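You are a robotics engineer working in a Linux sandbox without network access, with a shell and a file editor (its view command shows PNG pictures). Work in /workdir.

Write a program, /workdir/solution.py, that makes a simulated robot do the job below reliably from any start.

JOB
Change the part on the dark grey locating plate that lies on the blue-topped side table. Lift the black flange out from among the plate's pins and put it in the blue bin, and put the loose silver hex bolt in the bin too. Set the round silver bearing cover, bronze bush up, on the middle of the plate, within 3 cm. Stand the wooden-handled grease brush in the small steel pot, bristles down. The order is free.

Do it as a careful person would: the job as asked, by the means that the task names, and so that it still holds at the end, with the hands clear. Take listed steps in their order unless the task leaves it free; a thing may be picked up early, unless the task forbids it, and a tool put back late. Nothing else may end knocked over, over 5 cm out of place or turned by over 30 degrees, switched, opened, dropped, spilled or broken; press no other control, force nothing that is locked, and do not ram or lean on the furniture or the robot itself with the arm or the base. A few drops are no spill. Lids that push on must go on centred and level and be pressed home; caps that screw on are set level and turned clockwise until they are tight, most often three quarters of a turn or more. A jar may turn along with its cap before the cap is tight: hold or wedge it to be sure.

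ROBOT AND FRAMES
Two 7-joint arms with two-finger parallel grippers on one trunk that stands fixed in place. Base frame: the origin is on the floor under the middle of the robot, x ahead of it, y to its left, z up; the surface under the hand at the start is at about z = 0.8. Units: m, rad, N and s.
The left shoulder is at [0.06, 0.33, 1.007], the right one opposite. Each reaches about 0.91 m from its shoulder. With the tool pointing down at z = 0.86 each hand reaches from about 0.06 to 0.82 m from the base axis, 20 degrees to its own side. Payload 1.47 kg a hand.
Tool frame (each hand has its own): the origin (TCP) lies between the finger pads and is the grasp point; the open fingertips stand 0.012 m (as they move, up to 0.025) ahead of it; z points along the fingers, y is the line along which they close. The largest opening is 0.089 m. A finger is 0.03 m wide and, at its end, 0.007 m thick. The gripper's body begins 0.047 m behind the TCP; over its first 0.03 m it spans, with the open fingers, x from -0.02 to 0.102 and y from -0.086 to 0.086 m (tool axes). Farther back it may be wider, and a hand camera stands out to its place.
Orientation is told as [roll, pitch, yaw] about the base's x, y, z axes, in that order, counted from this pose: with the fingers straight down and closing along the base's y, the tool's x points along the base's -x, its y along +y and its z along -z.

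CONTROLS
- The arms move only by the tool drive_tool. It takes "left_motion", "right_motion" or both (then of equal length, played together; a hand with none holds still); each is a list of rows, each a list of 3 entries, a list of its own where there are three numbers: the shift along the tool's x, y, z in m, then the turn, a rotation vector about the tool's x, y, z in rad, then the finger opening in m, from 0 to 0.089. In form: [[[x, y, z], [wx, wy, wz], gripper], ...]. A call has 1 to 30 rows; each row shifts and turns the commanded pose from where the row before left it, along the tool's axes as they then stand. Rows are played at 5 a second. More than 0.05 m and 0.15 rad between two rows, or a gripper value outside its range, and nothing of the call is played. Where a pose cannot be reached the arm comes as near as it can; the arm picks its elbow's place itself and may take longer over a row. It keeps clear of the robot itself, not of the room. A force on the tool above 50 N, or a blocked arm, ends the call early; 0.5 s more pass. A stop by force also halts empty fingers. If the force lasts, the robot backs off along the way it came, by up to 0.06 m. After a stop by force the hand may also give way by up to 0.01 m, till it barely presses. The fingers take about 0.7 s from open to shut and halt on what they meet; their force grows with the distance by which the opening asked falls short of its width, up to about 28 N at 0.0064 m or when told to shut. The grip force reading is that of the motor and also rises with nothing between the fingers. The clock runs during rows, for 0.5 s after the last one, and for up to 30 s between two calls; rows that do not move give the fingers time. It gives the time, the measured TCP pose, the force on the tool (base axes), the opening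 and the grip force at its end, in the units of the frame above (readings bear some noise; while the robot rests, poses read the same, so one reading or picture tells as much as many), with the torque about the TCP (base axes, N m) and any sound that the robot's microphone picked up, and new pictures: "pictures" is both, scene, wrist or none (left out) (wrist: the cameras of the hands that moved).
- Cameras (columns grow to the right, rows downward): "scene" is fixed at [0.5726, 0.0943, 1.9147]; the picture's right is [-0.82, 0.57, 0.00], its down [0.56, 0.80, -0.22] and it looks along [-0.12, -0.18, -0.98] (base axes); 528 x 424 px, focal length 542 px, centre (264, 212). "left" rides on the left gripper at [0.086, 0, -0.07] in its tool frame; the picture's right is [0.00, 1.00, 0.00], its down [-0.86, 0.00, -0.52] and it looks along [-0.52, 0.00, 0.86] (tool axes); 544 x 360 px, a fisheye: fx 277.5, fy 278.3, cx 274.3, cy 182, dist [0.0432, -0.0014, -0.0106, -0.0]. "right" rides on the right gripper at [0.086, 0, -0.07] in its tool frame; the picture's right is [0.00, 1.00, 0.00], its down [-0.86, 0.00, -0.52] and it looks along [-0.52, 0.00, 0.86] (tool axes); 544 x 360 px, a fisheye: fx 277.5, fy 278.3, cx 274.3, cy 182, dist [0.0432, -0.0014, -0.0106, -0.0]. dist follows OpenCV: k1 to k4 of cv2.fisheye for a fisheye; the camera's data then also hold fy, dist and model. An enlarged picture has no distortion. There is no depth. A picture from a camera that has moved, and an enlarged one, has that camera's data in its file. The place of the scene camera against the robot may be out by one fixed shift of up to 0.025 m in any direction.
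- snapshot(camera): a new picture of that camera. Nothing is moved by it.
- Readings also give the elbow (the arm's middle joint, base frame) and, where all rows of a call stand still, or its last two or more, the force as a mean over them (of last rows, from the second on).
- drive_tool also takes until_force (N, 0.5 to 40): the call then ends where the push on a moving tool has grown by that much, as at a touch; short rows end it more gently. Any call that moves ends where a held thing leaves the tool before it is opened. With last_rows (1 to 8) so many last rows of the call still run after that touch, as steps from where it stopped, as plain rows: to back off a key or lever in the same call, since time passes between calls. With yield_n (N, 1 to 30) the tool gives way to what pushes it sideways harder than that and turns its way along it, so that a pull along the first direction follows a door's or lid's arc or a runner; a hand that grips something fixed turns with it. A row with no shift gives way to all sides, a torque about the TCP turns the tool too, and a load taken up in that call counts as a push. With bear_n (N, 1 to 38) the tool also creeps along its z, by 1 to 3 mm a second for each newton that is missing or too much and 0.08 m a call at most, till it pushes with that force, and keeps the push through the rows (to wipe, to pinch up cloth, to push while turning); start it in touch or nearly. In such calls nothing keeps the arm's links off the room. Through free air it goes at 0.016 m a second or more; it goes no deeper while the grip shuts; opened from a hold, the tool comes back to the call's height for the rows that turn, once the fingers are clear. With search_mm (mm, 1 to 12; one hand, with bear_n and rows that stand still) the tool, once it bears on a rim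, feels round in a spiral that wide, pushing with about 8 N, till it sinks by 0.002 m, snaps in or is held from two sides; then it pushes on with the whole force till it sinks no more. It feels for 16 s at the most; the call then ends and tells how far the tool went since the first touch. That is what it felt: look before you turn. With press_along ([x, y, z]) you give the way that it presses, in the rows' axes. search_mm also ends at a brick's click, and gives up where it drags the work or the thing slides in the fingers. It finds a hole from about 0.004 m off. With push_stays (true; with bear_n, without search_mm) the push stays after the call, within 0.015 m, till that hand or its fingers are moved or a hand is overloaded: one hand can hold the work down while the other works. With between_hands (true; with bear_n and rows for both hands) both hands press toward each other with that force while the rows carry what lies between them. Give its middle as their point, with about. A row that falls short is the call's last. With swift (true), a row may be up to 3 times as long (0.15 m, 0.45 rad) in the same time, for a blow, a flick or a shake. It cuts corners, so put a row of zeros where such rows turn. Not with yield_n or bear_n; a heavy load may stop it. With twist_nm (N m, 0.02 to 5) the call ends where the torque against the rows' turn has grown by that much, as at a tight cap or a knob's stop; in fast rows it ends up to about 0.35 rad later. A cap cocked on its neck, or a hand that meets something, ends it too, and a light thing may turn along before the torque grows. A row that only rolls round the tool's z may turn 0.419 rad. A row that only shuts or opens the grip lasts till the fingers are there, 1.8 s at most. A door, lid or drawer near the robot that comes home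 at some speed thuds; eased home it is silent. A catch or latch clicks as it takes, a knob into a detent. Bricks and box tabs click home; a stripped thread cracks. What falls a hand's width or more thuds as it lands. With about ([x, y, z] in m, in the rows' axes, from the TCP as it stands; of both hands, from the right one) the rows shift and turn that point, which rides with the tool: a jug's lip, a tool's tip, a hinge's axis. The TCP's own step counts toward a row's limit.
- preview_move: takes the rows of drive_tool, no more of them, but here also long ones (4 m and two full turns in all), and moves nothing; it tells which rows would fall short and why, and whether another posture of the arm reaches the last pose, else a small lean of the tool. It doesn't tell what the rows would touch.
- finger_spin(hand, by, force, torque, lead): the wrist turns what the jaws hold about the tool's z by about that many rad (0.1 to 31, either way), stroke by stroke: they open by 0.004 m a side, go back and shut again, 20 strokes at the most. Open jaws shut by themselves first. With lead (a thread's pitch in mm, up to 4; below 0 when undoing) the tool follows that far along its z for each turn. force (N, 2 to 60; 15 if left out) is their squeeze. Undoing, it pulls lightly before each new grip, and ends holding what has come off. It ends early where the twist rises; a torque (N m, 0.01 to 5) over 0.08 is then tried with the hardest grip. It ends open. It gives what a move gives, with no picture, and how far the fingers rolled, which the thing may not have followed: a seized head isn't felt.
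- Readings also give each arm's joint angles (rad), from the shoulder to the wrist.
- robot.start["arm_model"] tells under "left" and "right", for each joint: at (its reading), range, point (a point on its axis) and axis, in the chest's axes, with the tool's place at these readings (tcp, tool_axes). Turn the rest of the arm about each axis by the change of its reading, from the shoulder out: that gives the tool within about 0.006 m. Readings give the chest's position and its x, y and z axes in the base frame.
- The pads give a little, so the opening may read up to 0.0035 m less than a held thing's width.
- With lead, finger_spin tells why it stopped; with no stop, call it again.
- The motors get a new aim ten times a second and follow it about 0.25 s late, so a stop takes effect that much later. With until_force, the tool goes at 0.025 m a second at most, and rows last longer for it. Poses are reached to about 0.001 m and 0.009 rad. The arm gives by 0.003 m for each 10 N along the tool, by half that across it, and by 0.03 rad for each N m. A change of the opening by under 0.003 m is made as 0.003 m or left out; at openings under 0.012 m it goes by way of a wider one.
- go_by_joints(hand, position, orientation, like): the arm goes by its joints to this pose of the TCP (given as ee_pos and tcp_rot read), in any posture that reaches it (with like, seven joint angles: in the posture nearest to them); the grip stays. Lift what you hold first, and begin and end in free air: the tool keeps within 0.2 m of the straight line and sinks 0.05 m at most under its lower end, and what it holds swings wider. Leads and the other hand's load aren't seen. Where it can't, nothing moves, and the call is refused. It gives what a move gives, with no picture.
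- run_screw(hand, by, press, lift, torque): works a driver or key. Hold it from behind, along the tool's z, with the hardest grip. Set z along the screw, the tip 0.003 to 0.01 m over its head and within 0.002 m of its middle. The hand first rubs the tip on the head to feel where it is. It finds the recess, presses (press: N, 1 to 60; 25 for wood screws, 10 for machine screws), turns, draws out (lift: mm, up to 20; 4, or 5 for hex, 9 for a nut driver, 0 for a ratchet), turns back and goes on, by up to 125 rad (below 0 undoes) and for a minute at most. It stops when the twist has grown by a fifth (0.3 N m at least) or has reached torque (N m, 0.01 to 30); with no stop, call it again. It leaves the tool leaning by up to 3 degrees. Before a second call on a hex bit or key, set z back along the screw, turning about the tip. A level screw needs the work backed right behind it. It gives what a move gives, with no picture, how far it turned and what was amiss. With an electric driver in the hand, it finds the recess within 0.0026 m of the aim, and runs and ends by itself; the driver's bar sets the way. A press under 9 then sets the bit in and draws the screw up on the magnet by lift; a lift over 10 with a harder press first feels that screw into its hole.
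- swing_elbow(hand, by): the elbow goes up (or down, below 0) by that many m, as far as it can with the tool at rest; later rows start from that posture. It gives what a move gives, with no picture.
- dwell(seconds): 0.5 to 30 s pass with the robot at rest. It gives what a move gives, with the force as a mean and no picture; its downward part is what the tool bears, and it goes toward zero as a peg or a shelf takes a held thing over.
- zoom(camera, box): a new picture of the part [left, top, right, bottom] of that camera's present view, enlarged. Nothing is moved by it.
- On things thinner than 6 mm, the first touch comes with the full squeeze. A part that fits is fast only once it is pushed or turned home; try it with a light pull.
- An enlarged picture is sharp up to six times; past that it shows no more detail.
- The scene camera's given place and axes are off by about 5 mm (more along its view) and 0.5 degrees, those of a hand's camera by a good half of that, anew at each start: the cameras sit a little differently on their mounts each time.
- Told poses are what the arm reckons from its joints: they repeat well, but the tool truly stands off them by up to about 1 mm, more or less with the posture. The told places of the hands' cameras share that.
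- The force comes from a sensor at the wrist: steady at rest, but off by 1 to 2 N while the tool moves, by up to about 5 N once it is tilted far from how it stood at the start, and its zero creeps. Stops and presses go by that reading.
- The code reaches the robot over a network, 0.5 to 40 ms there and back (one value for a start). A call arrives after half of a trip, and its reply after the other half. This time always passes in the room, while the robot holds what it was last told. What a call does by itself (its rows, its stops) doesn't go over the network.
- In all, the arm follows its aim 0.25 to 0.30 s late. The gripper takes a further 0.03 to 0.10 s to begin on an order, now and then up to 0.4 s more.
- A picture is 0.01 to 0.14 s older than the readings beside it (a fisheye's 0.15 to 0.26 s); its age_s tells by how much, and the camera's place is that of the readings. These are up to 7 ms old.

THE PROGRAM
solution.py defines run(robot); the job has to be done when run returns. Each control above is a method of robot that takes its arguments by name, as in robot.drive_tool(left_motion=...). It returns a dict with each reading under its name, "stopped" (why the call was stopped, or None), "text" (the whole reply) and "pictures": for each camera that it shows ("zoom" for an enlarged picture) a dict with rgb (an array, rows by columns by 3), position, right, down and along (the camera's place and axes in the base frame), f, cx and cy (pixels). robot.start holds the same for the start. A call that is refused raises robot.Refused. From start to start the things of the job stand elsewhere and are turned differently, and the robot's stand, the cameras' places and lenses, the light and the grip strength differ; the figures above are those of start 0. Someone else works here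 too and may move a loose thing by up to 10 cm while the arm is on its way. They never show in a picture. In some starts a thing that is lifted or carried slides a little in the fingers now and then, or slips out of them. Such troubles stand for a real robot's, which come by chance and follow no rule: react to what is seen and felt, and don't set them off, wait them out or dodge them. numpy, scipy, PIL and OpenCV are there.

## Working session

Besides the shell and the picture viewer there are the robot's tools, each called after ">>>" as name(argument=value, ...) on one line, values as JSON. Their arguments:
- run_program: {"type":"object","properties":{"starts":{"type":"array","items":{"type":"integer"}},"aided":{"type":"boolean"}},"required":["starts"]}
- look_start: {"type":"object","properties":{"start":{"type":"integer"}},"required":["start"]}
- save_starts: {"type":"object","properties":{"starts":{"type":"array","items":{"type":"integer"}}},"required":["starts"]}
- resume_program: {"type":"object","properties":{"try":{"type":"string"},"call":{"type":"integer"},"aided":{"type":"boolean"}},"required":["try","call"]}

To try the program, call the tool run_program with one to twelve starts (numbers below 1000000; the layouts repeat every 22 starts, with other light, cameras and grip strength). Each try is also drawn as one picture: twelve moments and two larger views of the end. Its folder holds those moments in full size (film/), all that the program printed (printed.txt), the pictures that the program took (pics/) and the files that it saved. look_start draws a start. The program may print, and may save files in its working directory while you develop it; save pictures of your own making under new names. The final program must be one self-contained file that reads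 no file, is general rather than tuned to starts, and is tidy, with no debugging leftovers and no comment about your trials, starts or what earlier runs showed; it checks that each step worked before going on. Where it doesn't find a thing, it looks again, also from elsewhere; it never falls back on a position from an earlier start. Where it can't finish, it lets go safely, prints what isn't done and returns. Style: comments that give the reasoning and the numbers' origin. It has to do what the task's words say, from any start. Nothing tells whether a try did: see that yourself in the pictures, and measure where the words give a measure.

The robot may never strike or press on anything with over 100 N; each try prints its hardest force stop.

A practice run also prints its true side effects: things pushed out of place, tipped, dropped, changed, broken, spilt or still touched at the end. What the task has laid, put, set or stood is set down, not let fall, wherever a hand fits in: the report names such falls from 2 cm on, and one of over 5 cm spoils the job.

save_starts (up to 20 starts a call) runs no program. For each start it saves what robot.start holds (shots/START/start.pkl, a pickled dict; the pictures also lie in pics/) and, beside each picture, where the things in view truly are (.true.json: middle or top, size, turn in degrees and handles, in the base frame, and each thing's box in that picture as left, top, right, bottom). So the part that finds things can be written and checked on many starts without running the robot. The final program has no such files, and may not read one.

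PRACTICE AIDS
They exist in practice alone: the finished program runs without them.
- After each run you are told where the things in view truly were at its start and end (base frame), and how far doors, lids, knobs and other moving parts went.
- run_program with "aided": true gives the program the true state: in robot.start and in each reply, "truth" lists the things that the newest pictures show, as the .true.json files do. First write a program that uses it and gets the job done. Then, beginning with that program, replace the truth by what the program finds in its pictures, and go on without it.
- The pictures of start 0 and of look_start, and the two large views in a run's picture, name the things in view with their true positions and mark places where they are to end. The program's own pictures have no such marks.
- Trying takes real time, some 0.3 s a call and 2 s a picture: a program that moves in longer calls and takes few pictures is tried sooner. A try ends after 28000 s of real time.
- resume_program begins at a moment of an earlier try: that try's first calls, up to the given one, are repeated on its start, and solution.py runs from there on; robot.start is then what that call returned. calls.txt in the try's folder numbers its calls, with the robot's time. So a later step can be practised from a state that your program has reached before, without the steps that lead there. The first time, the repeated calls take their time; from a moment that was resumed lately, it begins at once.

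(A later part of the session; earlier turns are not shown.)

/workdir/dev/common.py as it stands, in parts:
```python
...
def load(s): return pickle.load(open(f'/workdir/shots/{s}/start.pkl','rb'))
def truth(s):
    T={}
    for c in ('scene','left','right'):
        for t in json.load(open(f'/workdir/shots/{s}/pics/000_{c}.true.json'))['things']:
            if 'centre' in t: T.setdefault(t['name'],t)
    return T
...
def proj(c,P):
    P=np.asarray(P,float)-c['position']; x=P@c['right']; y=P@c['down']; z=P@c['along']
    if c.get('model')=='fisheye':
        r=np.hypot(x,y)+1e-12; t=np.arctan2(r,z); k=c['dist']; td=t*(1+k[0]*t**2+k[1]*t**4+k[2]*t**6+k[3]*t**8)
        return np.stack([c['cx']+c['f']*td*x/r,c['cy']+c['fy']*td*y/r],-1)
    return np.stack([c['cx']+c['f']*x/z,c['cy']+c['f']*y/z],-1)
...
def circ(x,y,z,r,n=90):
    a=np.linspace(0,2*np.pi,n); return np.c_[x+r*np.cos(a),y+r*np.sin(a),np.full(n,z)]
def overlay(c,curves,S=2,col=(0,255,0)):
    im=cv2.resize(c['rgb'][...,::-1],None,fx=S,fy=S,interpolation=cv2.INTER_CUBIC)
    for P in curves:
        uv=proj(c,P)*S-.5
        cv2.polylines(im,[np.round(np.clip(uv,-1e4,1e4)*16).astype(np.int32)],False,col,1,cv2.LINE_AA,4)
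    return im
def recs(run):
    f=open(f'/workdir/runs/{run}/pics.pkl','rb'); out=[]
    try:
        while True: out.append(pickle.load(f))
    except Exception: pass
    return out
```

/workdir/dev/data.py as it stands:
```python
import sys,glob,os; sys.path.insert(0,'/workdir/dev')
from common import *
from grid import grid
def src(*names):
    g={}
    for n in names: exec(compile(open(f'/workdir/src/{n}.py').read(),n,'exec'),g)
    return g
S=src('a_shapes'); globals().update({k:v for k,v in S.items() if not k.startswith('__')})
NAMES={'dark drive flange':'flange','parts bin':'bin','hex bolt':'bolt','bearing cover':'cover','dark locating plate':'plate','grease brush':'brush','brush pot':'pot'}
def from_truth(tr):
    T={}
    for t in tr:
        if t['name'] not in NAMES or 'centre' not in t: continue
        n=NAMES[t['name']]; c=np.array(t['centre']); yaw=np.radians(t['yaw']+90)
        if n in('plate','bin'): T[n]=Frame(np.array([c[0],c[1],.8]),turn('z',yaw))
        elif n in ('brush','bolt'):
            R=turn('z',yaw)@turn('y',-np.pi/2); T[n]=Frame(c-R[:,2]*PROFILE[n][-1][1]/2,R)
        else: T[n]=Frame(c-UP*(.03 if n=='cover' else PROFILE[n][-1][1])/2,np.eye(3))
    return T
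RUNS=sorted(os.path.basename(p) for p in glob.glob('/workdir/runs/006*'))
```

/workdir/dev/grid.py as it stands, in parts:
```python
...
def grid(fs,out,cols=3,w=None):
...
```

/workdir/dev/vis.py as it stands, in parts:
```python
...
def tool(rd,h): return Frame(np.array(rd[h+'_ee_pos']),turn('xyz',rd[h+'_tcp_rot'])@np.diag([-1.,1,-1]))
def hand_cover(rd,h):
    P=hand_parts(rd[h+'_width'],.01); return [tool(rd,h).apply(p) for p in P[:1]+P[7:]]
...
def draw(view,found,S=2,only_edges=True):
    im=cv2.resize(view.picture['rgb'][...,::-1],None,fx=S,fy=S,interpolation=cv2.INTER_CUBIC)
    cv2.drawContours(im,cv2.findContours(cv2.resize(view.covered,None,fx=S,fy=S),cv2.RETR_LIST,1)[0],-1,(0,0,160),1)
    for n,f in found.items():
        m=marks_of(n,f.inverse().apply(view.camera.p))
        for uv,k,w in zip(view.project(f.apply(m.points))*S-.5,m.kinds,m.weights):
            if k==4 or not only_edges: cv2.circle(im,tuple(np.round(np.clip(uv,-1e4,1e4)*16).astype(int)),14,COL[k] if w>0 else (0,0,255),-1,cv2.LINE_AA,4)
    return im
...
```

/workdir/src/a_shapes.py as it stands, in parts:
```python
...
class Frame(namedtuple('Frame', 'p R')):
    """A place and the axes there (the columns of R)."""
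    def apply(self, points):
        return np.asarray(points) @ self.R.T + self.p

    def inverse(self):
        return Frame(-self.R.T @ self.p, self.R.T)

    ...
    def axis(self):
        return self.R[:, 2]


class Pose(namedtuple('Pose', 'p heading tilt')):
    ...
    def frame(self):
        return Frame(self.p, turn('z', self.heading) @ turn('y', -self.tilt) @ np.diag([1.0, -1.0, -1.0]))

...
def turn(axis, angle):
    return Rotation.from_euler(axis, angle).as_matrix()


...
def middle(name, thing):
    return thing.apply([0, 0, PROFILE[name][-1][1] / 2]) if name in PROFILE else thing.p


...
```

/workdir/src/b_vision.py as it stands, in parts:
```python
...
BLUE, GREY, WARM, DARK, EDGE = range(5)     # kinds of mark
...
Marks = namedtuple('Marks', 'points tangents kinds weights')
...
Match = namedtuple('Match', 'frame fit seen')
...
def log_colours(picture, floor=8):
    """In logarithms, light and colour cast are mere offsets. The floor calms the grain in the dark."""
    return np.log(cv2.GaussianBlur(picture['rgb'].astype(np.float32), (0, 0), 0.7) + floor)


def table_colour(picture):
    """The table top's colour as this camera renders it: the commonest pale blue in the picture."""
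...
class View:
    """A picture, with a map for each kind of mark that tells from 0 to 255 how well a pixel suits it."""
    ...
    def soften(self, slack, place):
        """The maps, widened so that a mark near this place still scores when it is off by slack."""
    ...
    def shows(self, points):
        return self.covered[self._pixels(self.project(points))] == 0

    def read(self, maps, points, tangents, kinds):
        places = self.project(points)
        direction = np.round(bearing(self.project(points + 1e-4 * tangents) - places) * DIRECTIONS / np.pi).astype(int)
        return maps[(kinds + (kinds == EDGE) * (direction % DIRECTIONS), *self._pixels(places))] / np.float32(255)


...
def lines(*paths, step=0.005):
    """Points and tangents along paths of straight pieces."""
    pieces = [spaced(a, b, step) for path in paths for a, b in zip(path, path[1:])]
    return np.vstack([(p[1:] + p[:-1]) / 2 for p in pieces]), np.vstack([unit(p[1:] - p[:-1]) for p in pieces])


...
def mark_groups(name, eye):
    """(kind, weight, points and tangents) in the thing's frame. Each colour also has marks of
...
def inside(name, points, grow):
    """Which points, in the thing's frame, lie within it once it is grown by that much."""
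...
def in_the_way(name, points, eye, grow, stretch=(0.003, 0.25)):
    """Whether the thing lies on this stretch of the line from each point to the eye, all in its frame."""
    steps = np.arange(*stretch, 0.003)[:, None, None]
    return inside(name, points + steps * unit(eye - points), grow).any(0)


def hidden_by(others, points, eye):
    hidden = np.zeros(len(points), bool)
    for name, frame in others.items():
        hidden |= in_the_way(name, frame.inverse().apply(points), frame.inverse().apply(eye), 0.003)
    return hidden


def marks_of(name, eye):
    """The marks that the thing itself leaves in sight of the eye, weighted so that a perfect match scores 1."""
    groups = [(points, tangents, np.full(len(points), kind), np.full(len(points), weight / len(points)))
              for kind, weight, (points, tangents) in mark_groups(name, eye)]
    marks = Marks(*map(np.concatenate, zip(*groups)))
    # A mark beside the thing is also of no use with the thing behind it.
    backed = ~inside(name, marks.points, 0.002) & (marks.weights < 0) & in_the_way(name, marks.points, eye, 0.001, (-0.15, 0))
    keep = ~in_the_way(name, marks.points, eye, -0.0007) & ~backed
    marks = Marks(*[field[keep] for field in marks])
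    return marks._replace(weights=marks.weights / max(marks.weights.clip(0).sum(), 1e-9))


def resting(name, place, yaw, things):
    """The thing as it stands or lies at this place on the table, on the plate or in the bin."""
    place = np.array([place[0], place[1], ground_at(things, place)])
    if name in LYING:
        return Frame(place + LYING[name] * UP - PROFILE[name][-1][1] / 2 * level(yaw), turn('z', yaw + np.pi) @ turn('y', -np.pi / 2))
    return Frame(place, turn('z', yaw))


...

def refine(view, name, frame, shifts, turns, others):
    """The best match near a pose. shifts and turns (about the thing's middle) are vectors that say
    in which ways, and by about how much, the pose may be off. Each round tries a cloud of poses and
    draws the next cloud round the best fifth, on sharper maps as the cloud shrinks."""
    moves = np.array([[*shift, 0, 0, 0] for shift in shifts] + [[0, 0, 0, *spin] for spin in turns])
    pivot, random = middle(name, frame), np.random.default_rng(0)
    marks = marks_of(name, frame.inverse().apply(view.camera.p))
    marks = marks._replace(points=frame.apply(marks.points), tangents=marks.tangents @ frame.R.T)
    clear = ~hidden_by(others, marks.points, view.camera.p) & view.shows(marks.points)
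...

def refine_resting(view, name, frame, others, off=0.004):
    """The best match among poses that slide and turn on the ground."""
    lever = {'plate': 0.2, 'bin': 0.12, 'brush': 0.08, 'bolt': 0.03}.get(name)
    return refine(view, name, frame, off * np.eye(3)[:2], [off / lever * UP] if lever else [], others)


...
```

View /workdir/view/g.png

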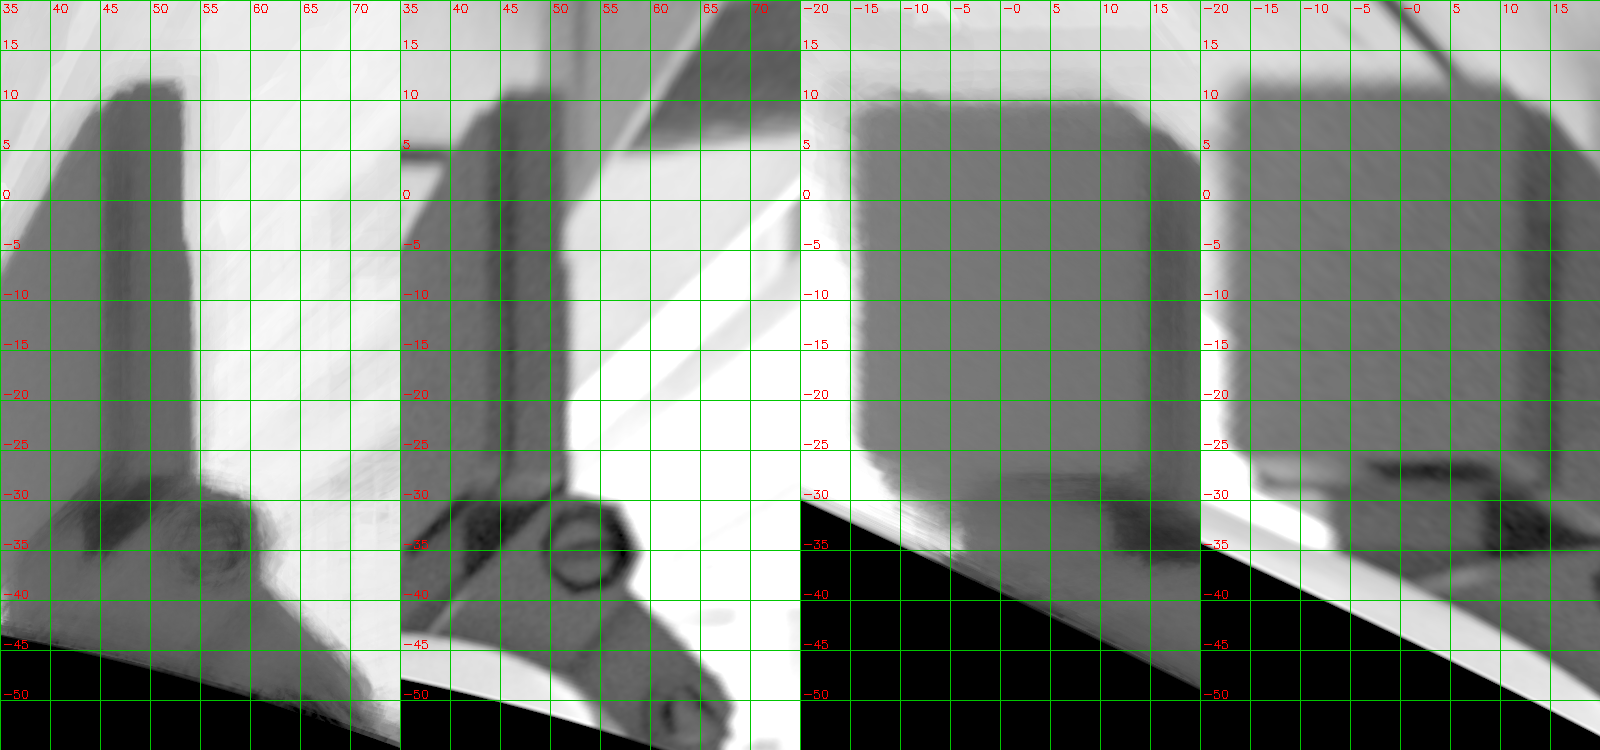

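```bash
cd /workdir/dev && python - <<'E'
p='/workdir/src/b_vision.py'; s=open(p).read()
a=s.index("def marks_of("); b=s.index("def resting(")
s=s[:a]+'''def gather(groups):
    return Marks(*map(np.concatenate, zip(*[
        (points, tangents, np.full(len(points), kind), np.full(len(points), weight / len(points)))
        for kind, weight, (points, tangents) in groups])))


def marks_of(name, eye):
    """The marks that the thing itself leaves in sight of the eye, weighted so that a perfect match scores 1."""
    marks = gather(mark_groups(name, eye))
    # A mark beside the thing is also of no use with the thing behind it.
    backed = ~inside(name, marks.points, 0.002) & (marks.weights < 0) & in_the_way(name, marks.points, eye, 0.001, (-0.15, 0))
    keep = ~in_the_way(name, marks.points, eye, -0.0007) & ~backed
    marks = Marks(*[field[keep] for field in marks])
    return marks._replace(weights=marks.weights / max(marks.weights.clip(0).sum(), 1e-9))


'''+s[b:]
a=s.index("def refine("); b=s.index("def refine_resting(")
s=s[:a]+'''def align(view, marks, pivot, shifts, turns):
    """The small motion that makes the marks fit best, and their score then. shifts and turns (about
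    the pivot) are vectors that say in which ways, and by about how much, they may be off. Each round
    tries a cloud of motions and draws the next cloud round the best fifth, on ever sharper maps."""
    moves = np.array([[*shift, 0, 0, 0] for shift in shifts] + [[0, 0, 0, *spin] for spin in turns])

    def scores(amounts, slack):
        twists = amounts @ moves
        spins = Rotation.from_rotvec(-twists[:, 3:]).as_matrix()
        points = (marks.points - pivot) @ spins + pivot + twists[:, None, :3]
        return view.read(view.soften(slack, pivot), points, marks.tangents @ spins, marks.kinds) @ marks.weights

    mean, spread, random = np.zeros(len(moves)), np.eye(len(moves)), np.random.default_rng(0)
    for slack in np.geomspace(np.linalg.norm(shifts[0]) / 2, 0.0003, 4 + len(moves)):
        amounts = random.multivariate_normal(mean, spread, 40 * len(moves))
        # A slight pull toward the first guess settles what the picture leaves open.
        order = np.argsort(0.002 * (amounts ** 2).sum(1) - scores(amounts, slack))
        best = amounts[order[:len(order) // 5]]
        mean, spread = best.mean(0), (best - mean).T @ (best - mean) / len(best) + 0.05 * spread
    twist = mean @ moves
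    spin = Rotation.from_rotvec(twist[3:]).as_matrix()
    return Frame(pivot + twist[:3] - spin @ pivot, spin), float(scores(mean[None], 0.0008)[0])


def mount_error(view, tool):
    """The motion, in a hand camera's own frame, from its told place to its true one.
    It is found from where the outline of the fully open fingers shows in the picture."""
    pad = [(-0.014, 0.0444, -0.023), (-0.014, 0.0444, 0.01), (0.012, 0.0444, 0.01)]
    back = [(0.013, 0.047, 0.0118), (0.013, 0.0532, 0.0118), (0.013, 0.0542, -0.026)]
    link = [(0.013, 0.0625, -0.039), (0.013, 0.07, -0.047)]
    outline = lines(*[tool.apply(np.multiply(path, [1, side, 1])) for path in (pad, back, link) for side in (1, -1)], step=0.001)
    motion = Frame(np.zeros(3), np.eye(3))
    for off in (0.005, 0.001):
        marks = gather([(EDGE, 1, (motion.apply(outline[0]), outline[1]))])
        step, fit = align(view, marks, view.camera.p, off * np.eye(3), [off * view.camera.axis])
        motion = step @ motion
    return view.camera.inverse() @ motion.inverse() @ view.camera, fit


def refine(view, name, frame, shifts, turns, others):
    """The best match near a pose, by those marks that nothing hides."""
    marks = marks_of(name, frame.inverse().apply(view.camera.p))
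    marks = marks._replace(points=frame.apply(marks.points), tangents=marks.tangents @ frame.R.T)
    clear = ~hidden_by(others, marks.points, view.camera.p) & view.shows(marks.points)
    marks = Marks(*[field[clear] for field in marks])
    seen = marks.weights.clip(0).sum()
    if seen < 0.1:
        return Match(frame, 0.0, seen)
    motion, score = align(view, marks, middle(name, frame), shifts, turns)
    return Match(motion @ frame, score / seen, seen)


'''+s[b:]
open(p,'w').write(s)
E
cat > t_fing4.py <<'E'
from vis import *
CAL=pickle.load(open('cal.pkl','rb')); Q={}
for s in range(40):
    st=load(s)
    for h in('left','right'):
        p=st['pictures'][h]; v=View(p,table_colour(p)); e,fit=mount_error(v,tool(st,h)); e=e.inverse()
        Q[s,h]=np.r_[e.p*1000,np.degrees(Rotation.from_matrix(e.R).as_rotvec())[2],fit]
A=np.array(list(Q.values())); print(A.mean(0).round(2),A.std(0).round(2),np.sort(A[:,4])[:6].round(2))
D=[]
for k,q in CAL.items():
    x=np.array([0,.03,.1]); t=q[:3]+np.cross(q[3:]*[1,1,0],x); c=np.r_[t*1000,np.degrees(q[5])]; D.append(Q[k][:4]-c); print(k,Q[k].round(2),D[-1].round(1))
print(np.mean(D,0).round(2),np.std(D,0).round(2))
E
python t_fing4.py
```

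```text
[-0.4   0.48  0.78 -0.01  0.9 ] [1.74 1.6  3.3  0.03 0.01] [0.86 0.86 0.87 0.87 0.88 0.88]
(0, 'left') [-0.47 -0.09  0.6   0.    0.92] [-0.9  0.7 -1.4  0. ]
(0, 'right') [-1.12 -0.12  4.22 -0.03  0.9 ] [ 0.9  0.7 -1.4  0.2]
(11, 'left') [1.16 1.85 1.03 0.06 0.88] [-1.6 -0.1  1.9 -0.3]
(11, 'right') [-4.34 -2.69  8.34 -0.01  0.92] [-1.3 -1.2 -2.2  0. ]
(14, 'left') [ 0.56 -2.5   1.84 -0.02  0.91] [-0.3 -0.4  0.9  0.1]
(14, 'right') [-3.69 -1.64  0.55  0.01  0.9 ] [0.9 1.8 3.  0. ]
(16, 'left') [-0.99 -2.67 -5.17 -0.04  0.89] [-0.3  1.3  0.1  0.3]
(16, 'right') [-1.15  0.86 -1.41 -0.01  0.89] [-2.2 -0.8  0.6 -0.1]
(2, 'left') [ 1.77  1.95  2.36 -0.    0.88] [-0.1  0.8  2.  -0.2]
(2, 'right') [ 2.31 -0.72  2.39 -0.    0.88] [-1.6  1.7 -0.2 -0. ]
(20, 'left') [-1.34  1.58  6.63  0.01  0.9 ] [-1.3  0.9 -0.6 -0.1]
(20, 'right') [ 0.27  3.14  0.64 -0.02  0.88] [ 0.1  1.3 -0.   0.2]
(3, 'left') [ 2.02 -0.86 -3.42 -0.04  0.9 ] [-0.1  0.6  0.3 -0.1]
(3, 'right') [-0.68  1.69 -2.75  0.03  0.91] [-1.   2.3 -0.1 -0.2]
(5, 'left') [2.8  1.94 4.13 0.02 0.92] [ 1.2  1.   0.5 -0.2]
(5, 'right') [-2.1   2.77 -0.87  0.01  0.91] [-1.1  0.3  0.1  0.2]
(7, 'left') [-0.1  -1.09  1.85 -0.03  0.9 ] [-0.2  2.  -0.   0.4]
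(7, 'right') [-1.67 -0.48 -2.03 -0.01  0.91] [ 0.3 -2.  -0.2  0.1]
(8, 'left') [-0.34  2.8   2.4   0.03  0.89] [-0.2 -0.2  1.5 -0.3]
(8, 'right') [ 0.29  2.57  2.89 -0.04  0.9 ] [ 1.9  0.7 -0.4 -0.1]
[-0.35  0.57  0.22  0.01] [1.03 1.07 1.2  0.2 ]b_vision:81: RuntimeWarning: divide by zero encountered in scalar divide
```

```bash
cd /workdir/dev && sed -i 's/align(view, marks, view.camera.p, off \* np.eye(3), \[off \* view.camera.axis\])/align(view, marks, tool.p, off * np.eye(3), [0.004 * view.camera.axis])/' ../src/b_vision.py && python t_fing4.py | sed -n '1p;$p'
```

```text
[-0.34  0.06 -0.18  0.01  0.83] [1.77 1.62 3.6  0.22 0.02] [0.78 0.78 0.79 0.79 0.8  0.8 ]
[-0.33  0.17 -0.7  -0.02] [1.01 1.02 1.17 0.12]
```

```bash
cd /workdir/dev && cat >> vis.py <<'E'
def calib(s):
    st=load(s); tc={h:table_colour(st['pictures'][h]) for h in('left','right','scene')}
    return tc,{h:mount_error(View(st['pictures'][h],tc[h]),tool(st,h))[0] for h in('left','right')}
def fixed(p,e):
    c=Frame(np.array(p['position']),np.array([p[k] for k in('right','down','along')]).T)@e
    return dict(p,position=c.p,right=c.R[:,0],down=c.R[:,1],along=c.R[:,2])
E
cat > t_held.py <<'E'
from vis import *
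inv={v:k for k,v in NAMES.items()}; rng=np.random.default_rng(0); out={}; ims={}
D=[]; res=[]
for s in range(40):
    st=load(s); T=from_truth(truth(s).values()); p=st['pictures']['scene']; res.append((p['position'][2]-.8)/p['f']*500)
    for c,p in st['pictures'].items():
        P=np.mgrid[-.42:-.15:.01,-.18:.1:.01].reshape(2,-1).T; P=T['plate'].apply(np.c_[P,np.zeros(len(P))]); L=log_colours(p)
        uv=proj(p,P).astype(int); ok=(uv>=0).all(1)&(uv<L.shape[1::-1]).all(1); t=np.median(L[uv[ok,1],uv[ok,0]],0); e=table_colour(p)-t; D.append((e[1],e[2]-e[0]))
print('table colour',np.percentile(D,[0,5,50,95,100],axis=0).round(2).T,'mm/px',np.sort(res)[[0,20,-3,-2,-1]])
for run in RUNS:
    R=recs(run); s=int(run.split('start')[1]); tc,E=calib(s)
    for i,r in enumerate(R):
        h=r['cam']
        if h not in E or not r['held'] or inv[r['held'][1]] not in r['fresh']: continue
        n=r['held'][1]; t=r['truth'][n]; F=tool(r['readings'],h); f=from_truth([t])[n]
        if n=='bolt': continue
        if n=='brush':
            if t['tilt']>60: G=F.inverse()@f
            f=F@G
        v=View(fixed(r['pic'],E[h]),tc[h],hand_cover(r['readings'],h)); x,y,z=F.R.T; rs=[]
        for k in range(2):
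            a=rng.uniform(-.1,.1); g=F@Frame(rng.uniform(-.007,.007,3)*[1,0,1],turn('y',a))@F.inverse()@f
            for off in (.008,.003): m=refine(v,n,g,[off*x,off*z,.001*y],[12*off*y],{}); g=m.frame
            c=g.apply([0,0,.015]) if n=='cover' else middle(n,g); e=(c-t['centre'])@F.R*1000
            out.setdefault(n,[]).append([m.fit,m.seen,*e,np.degrees(np.arccos(g.axis[2]))-t['tilt']])
        ims.setdefault(n,[]).append((np.linalg.norm(e),draw(v,{n:g},1)))
for n,o in out.items(): print(n,len(o)); print(np.percentile(o,[0,10,50,90,100],axis=0).round(2))
grid([i[1] for n in ims for i in (lambda L:L[-3:]+L[:1])(sorted(ims[n],key=lambda i:i[0]))],'/workdir/view/g.png',4,480)
E
python t_held.py
```

```text
table colour [[-0.03 -0.01  0.02  0.08  0.14]
 [-0.03 -0.01  0.01  0.02  0.03]] mm/px [0.96158579 1.23280879 1.54471545 1.55678832 1.59154096]
flange 96
[[ 0.47  0.56 -4.25 -1.85 -2.67 -2.08]
 [ 0.64  0.63 -0.62 -0.78 -2.   -0.96]
 [ 0.7   0.74  1.1   0.07 -0.87  0.29]
 [ 0.8   0.83  2.25  1.32  0.32  1.49]
 [ 0.84  0.88  2.83  1.97  9.11  2.02]]
cover 60
[[ 0.79  0.71 -1.67 -1.91 -3.11 -0.95]
 [ 0.81  0.78 -1.02 -1.23 -1.9  -0.01]
 [ 0.84  0.85  1.17 -0.25 -0.75  0.32]
 [ 0.87  0.89  1.92  1.38 -0.08  0.79]
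 [ 0.91  0.9   3.2   1.76  0.35  1.12]]
brush 60
[[  0.36   0.68 -35.29  -1.47  -5.08  -2.25]
 [  0.46   0.7  -29.88  -0.67  -1.14  -0.96]
 [  0.81   0.84  -1.08  -0.04   2.23   0.79]
 [  0.85   0.92   0.12   0.65   7.38  13.15]
 [  0.87   0.94   0.72   1.34  12.95  17.82]]
```

View /workdir/view/g.png

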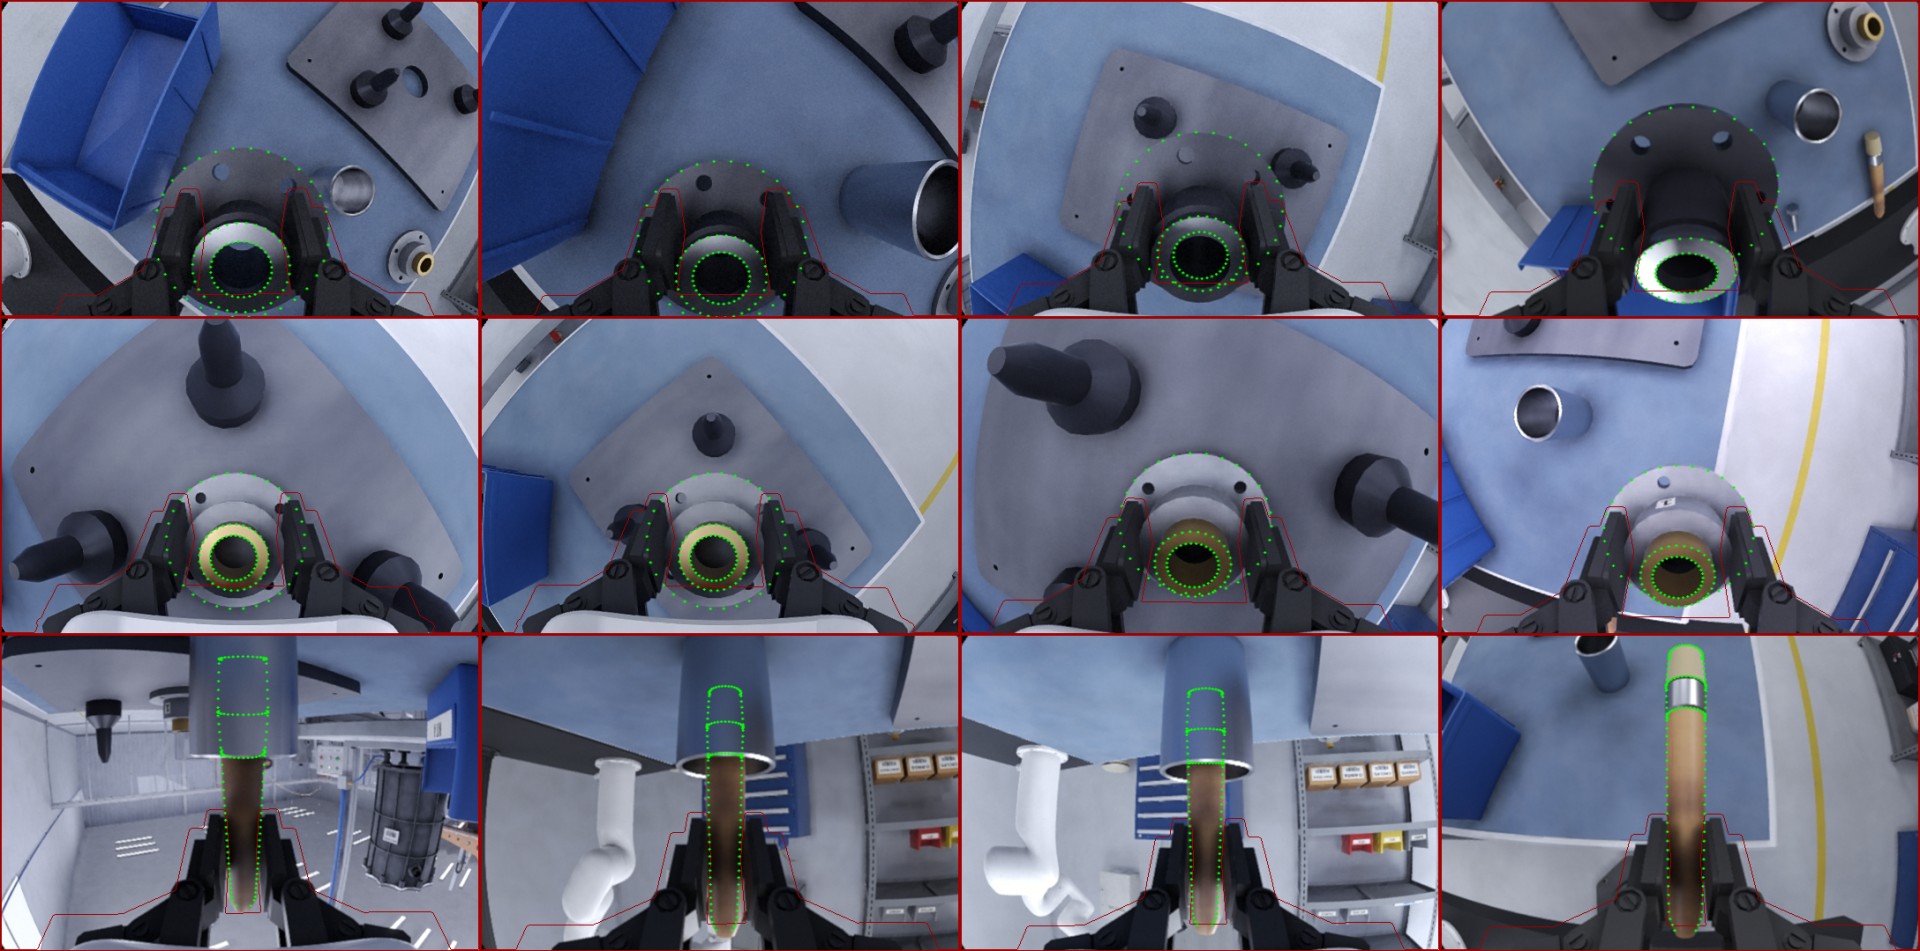

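```bash
cd /workdir && python - <<'E'
import sys; sys.path.insert(0,'dev')
from common import *
st=load(0); print(st['arm_model']['left']); print([k for k in st])
for s in (0,26,20):
  for c in ('scene','left','right'):
    for t in json.load(open(f'/workdir/shots/{s}/pics/000_{c}.true.json'))['things']:
        if s!=0 and c!='left': continue
        if t['name'] not in ('dark drive flange','parts bin','hex bolt','bearing cover','dark locating plate','grease brush','brush pot'): print(s,c,t)
E
grep -h SETBACK runs/006*/log.txt | cut -c1-100 | sort | uniq -c; grep -h "held flange" runs/006_start3/log.txt | cut -c1-150 | head -30
```

```text
{'at': [0.86359, -0.23963, -0.23998, 1.45962, -0.05882, 1.91393, -2.53003], 'range': [[-3.05433, 3.05433], [-2.02458, 2.05949], [-3.05433, 3.05433], [-0.05236, 3.15905], [-3.05433, 3.05433], [-1.65806, 3.10669], [-3.05433, 3.05433]], 'point': [[0.06, 0.33, 0.0], [0.06, 0.33, 0.0], [0.0148, 0.3829, 0.2846], [0.0565, 0.3533, 0.2967], [0.3021, 0.1873, 0.485], [0.3021, 0.1873, 0.485], [0.3643, 0.1436, 0.388]], 'axis': [[0.0, 0.0, -1.0], [0.7602, 0.6497, 0.0], [0.1542, -0.1804, -0.9714], [0.5885, 0.8066, -0.0564], [-0.7717, 0.5395, -0.3369], [0.5733, 0.8194, -0.0011], [0.0002, 0.0012, 1.0]], 'slides': [False, False, False, False, False, False, False], 'tcp': [0.3643, 0.1434, 0.2382], 'tool_axes': [[-1.0, -0.001, 0.0003], [-0.001, 1.0, -0.0012], [-0.0002, -0.0012, -1.0]]}
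['stopped', 'text', 'time_s', 'left_ee_pos', 'left_tcp_rot', 'left_force', 'left_moment', 'left_width', 'left_grip_force', 'left_joint angles', 'left_elbow', 'right_ee_pos', 'right_tcp_rot', 'right_force', 'right_moment', 'right_width', 'right_grip_force', 'right_joint angles', 'right_elbow', 'chest position', 'chest axes', 'pictures', 'arm_model']
0 scene {'name': 'bronze bush of cover one', 'centre': [0.494, -0.15, 0.834], 'moves': 'slides', 'axis': [0.0, 0.0, -1.0], 'now': 0.0, 'shut_open': [0.0, 0.014], 'box': [209, 206, 225, 223]}
0 left {'name': 'bronze bush of cover one', 'centre': [0.494, -0.15, 0.834], 'moves': 'slides', 'axis': [0.0, 0.0, -1.0], 'now': 0.0, 'shut_open': [0.0, 0.014], 'box': [122, 142, 139, 159]}
0 right {'name': 'bronze bush of cover one', 'centre': [0.494, -0.15, 0.834], 'moves': 'slides', 'axis': [0.0, 0.0, -1.0], 'now': 0.0, 'shut_open': [0.0, 0.014], 'box': [288, 164, 307, 185]}
26 left {'name': 'bronze bush of cover one', 'centre': [0.579, -0.149, 0.834], 'moves': 'slides', 'axis': [0.0, 0.0, -1.0], 'now': 0.0, 'shut_open': [0.0, 0.014], 'box': [104, 207, 121, 223]}
20 left {'name': 'bronze bush of cover one', 'centre': [0.53, -0.207, 0.834], 'moves': 'slides', 'axis': [0.0, 0.0, -1.0], 'now': 0.0, 'shut_open': [0.0, 0.014], 'box': [111, 162, 129, 180]}
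      3 SETBACK bolt no plan
      1 SETBACK bolt stopped in row 5 (left hand): the held thing left the tool; the commanded pose i
      1 SETBACK bolt stopped in row 5 (right hand): the held thing left the tool; the commanded pose 
      1 SETBACK bolt stopped in row 6 (left hand): the held thing left the tool; the commanded pose i
      1 SETBACK bolt stopped in row 8 (left hand): the held thing left the tool; the commanded pose i
      1 SETBACK bolt stopped in row 8 (right hand): the held thing left the tool; the commanded pose 
      3 SETBACK brush no plan
      2 SETBACK cover stopped in row 5 (right hand): the held thing left the tool; the commanded pose 
      1 SETBACK flange stopped in row 1 (right hand): the held thing left the tool; the commanded pose 
      1 SETBACK flange stopped in row 17 (right hand): the held thing left the tool; the commanded pose
      1 SETBACK flange stopped in row 5 (left hand): the held thing left the tool; the commanded pose i
      2 SETBACK flange stopped in row 6 (right hand): the held thing left the tool; the commanded pose 
      1 SETBACK flange stopped in row 7 (right hand): the held thing left the tool; the commanded pose 
  # 14 24.3 held flange [-0.015 -0.     0.013] 0 [0.7853, -0.0493, 0.8668] 0.0471 [0.2, -0.3, 0.4] 
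  # 15 25.2 held flange [-0.015 -0.     0.013] 0 [0.7853, -0.0493, 0.8668] 0.0471 [0.2, -0.3, 0.5] 
  # 16 26.9 held flange [-0.07  -0.     0.091] 0 [0.7865, -0.0499, 0.9619] 0.0 [-0.2, -0.2, 0.0] stopped in row 6 (right hand): the held thing left th
  # 17 28.4 held flange [-0.07  -0.     0.091] 0 [0.7865, -0.0499, 0.9618] 0.0 [-0.3, 0.0, 0.0] 
  # 28 48.9 held flange [-0.017 -0.     0.015] 0 [0.7845, -0.0495, 0.8685] 0.0471 [0.0, 0.1, 1.7] 
  # 29 49.8 held flange [-0.017 -0.     0.016] 0 [0.7845, -0.0495, 0.8684] 0.0471 [0.2, 0.6, 2.6] 
  # 30 52.7 held flange [-0.017 -0.001  0.015] 1 [0.7845, -0.0496, 0.9983] 0.0471 [-0.1, 0.1, -12.2] 
  # 32 56.6 held flange [-0.02  -0.001  0.019] 1 [0.5688, 0.0758, 1.0004] 0.0465 [0.4, -0.8, -12.4] 
  # 35 58.1 held flange [-0.02  -0.     0.018] 0 [0.5677, 0.0763, 0.9979] 0.0465 [-0.3, 0.0, -12.4] 
  # 36 65.0 held flange [-0.019 -0.     0.018] 0 [0.57, 0.074, 0.8588] 0.0465 [-0.6, -1.1, -9.3] stopped in row 17 (right hand): the force on the tool
  # 38 67.1 held flange [-0.019  0.001  0.018] 0 [0.5691, 0.0746, 0.8578] 0.0552 [0.3, 0.4, -0.2] 
  # 49 88.2 held flange [-0.009 -0.     0.02 ] 0 [0.5768, 0.0657, 0.8542] 0.0481 [-0.2, 1.0, 0.8] 
  # 50 89.2 held flange [-0.009 -0.     0.02 ] 0 [0.5767, 0.0658, 0.8542] 0.0481 [0.1, 0.9, 0.2] 
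  # 51 90.7 held flange [-0.024  0.001  0.113] 0 [0.577, 0.0664, 0.9469] 0.0 [0.2, 0.7, 0.1] stopped in row 5 (left hand): the held thing left the too
  # 52 92.2 held flange [-0.023  0.001  0.113] 0 [0.5769, 0.0662, 0.9469] 0.0 [0.3, 0.4, 0.3] 
  # 63 111.5 held flange [-0.009 -0.     0.021] 0 [0.5751, 0.0661, 0.8537] 0.0481 [0.2, 0.5, 0.4] 
  # 64 112.4 held flange [-0.009  0.001  0.021] 0 [0.575, 0.0662, 0.8537] 0.0481 [-0.7, 0.7, 1.7] 
  # 65 115.3 held flange [-0.009  0.     0.02 ] 1 [0.5755, 0.0652, 0.9987] 0.0481 [0.2, 0.0, -12.1] 
  # 67 117.6 held flange [-0.009  0.     0.021] 0 [0.4356, 0.1709, 1.0008] 0.0481 [0.4, 0.4, -12.4] 
  # 70 118.3 held flange [-0.009  0.     0.02 ] 1 [0.4352, 0.1708, 0.9994] 0.0481 [0.2, 0.2, -12.2] 
  # 71 125.1 held flange [-0.009 -0.     0.02 ] 0 [0.4359, 0.17, 0.8582] 0.0481 [0.2, 0.0, -12.0] stopped in row 17 (left hand): the force on the tool
  # 73 127.0 held flange [-0.009 -0.001  0.02 ] 0 [0.4358, 0.1701, 0.857] 0.0545 [0.2, 0.4, 0.1] 
```

```bash
cd /workdir/dev && python - <<'E'
from vis import *
ims=[]
for s in (26,24):
    p=load(s)['pictures']['scene']; print(from_truth(truth(s).values())['plate'].p)
    ims.append(overlay(p,[circ(.06,.33,1.05,.65),circ(.06,-.33,1.05,.65),circ(.06,.33,.8,.65)],1.6))
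grid(ims,'/workdir/view/g.png',2)
E
```

```text
[ 0.78 -0.05  0.8 ]
[ 0.78 -0.1   0.8 ]
```

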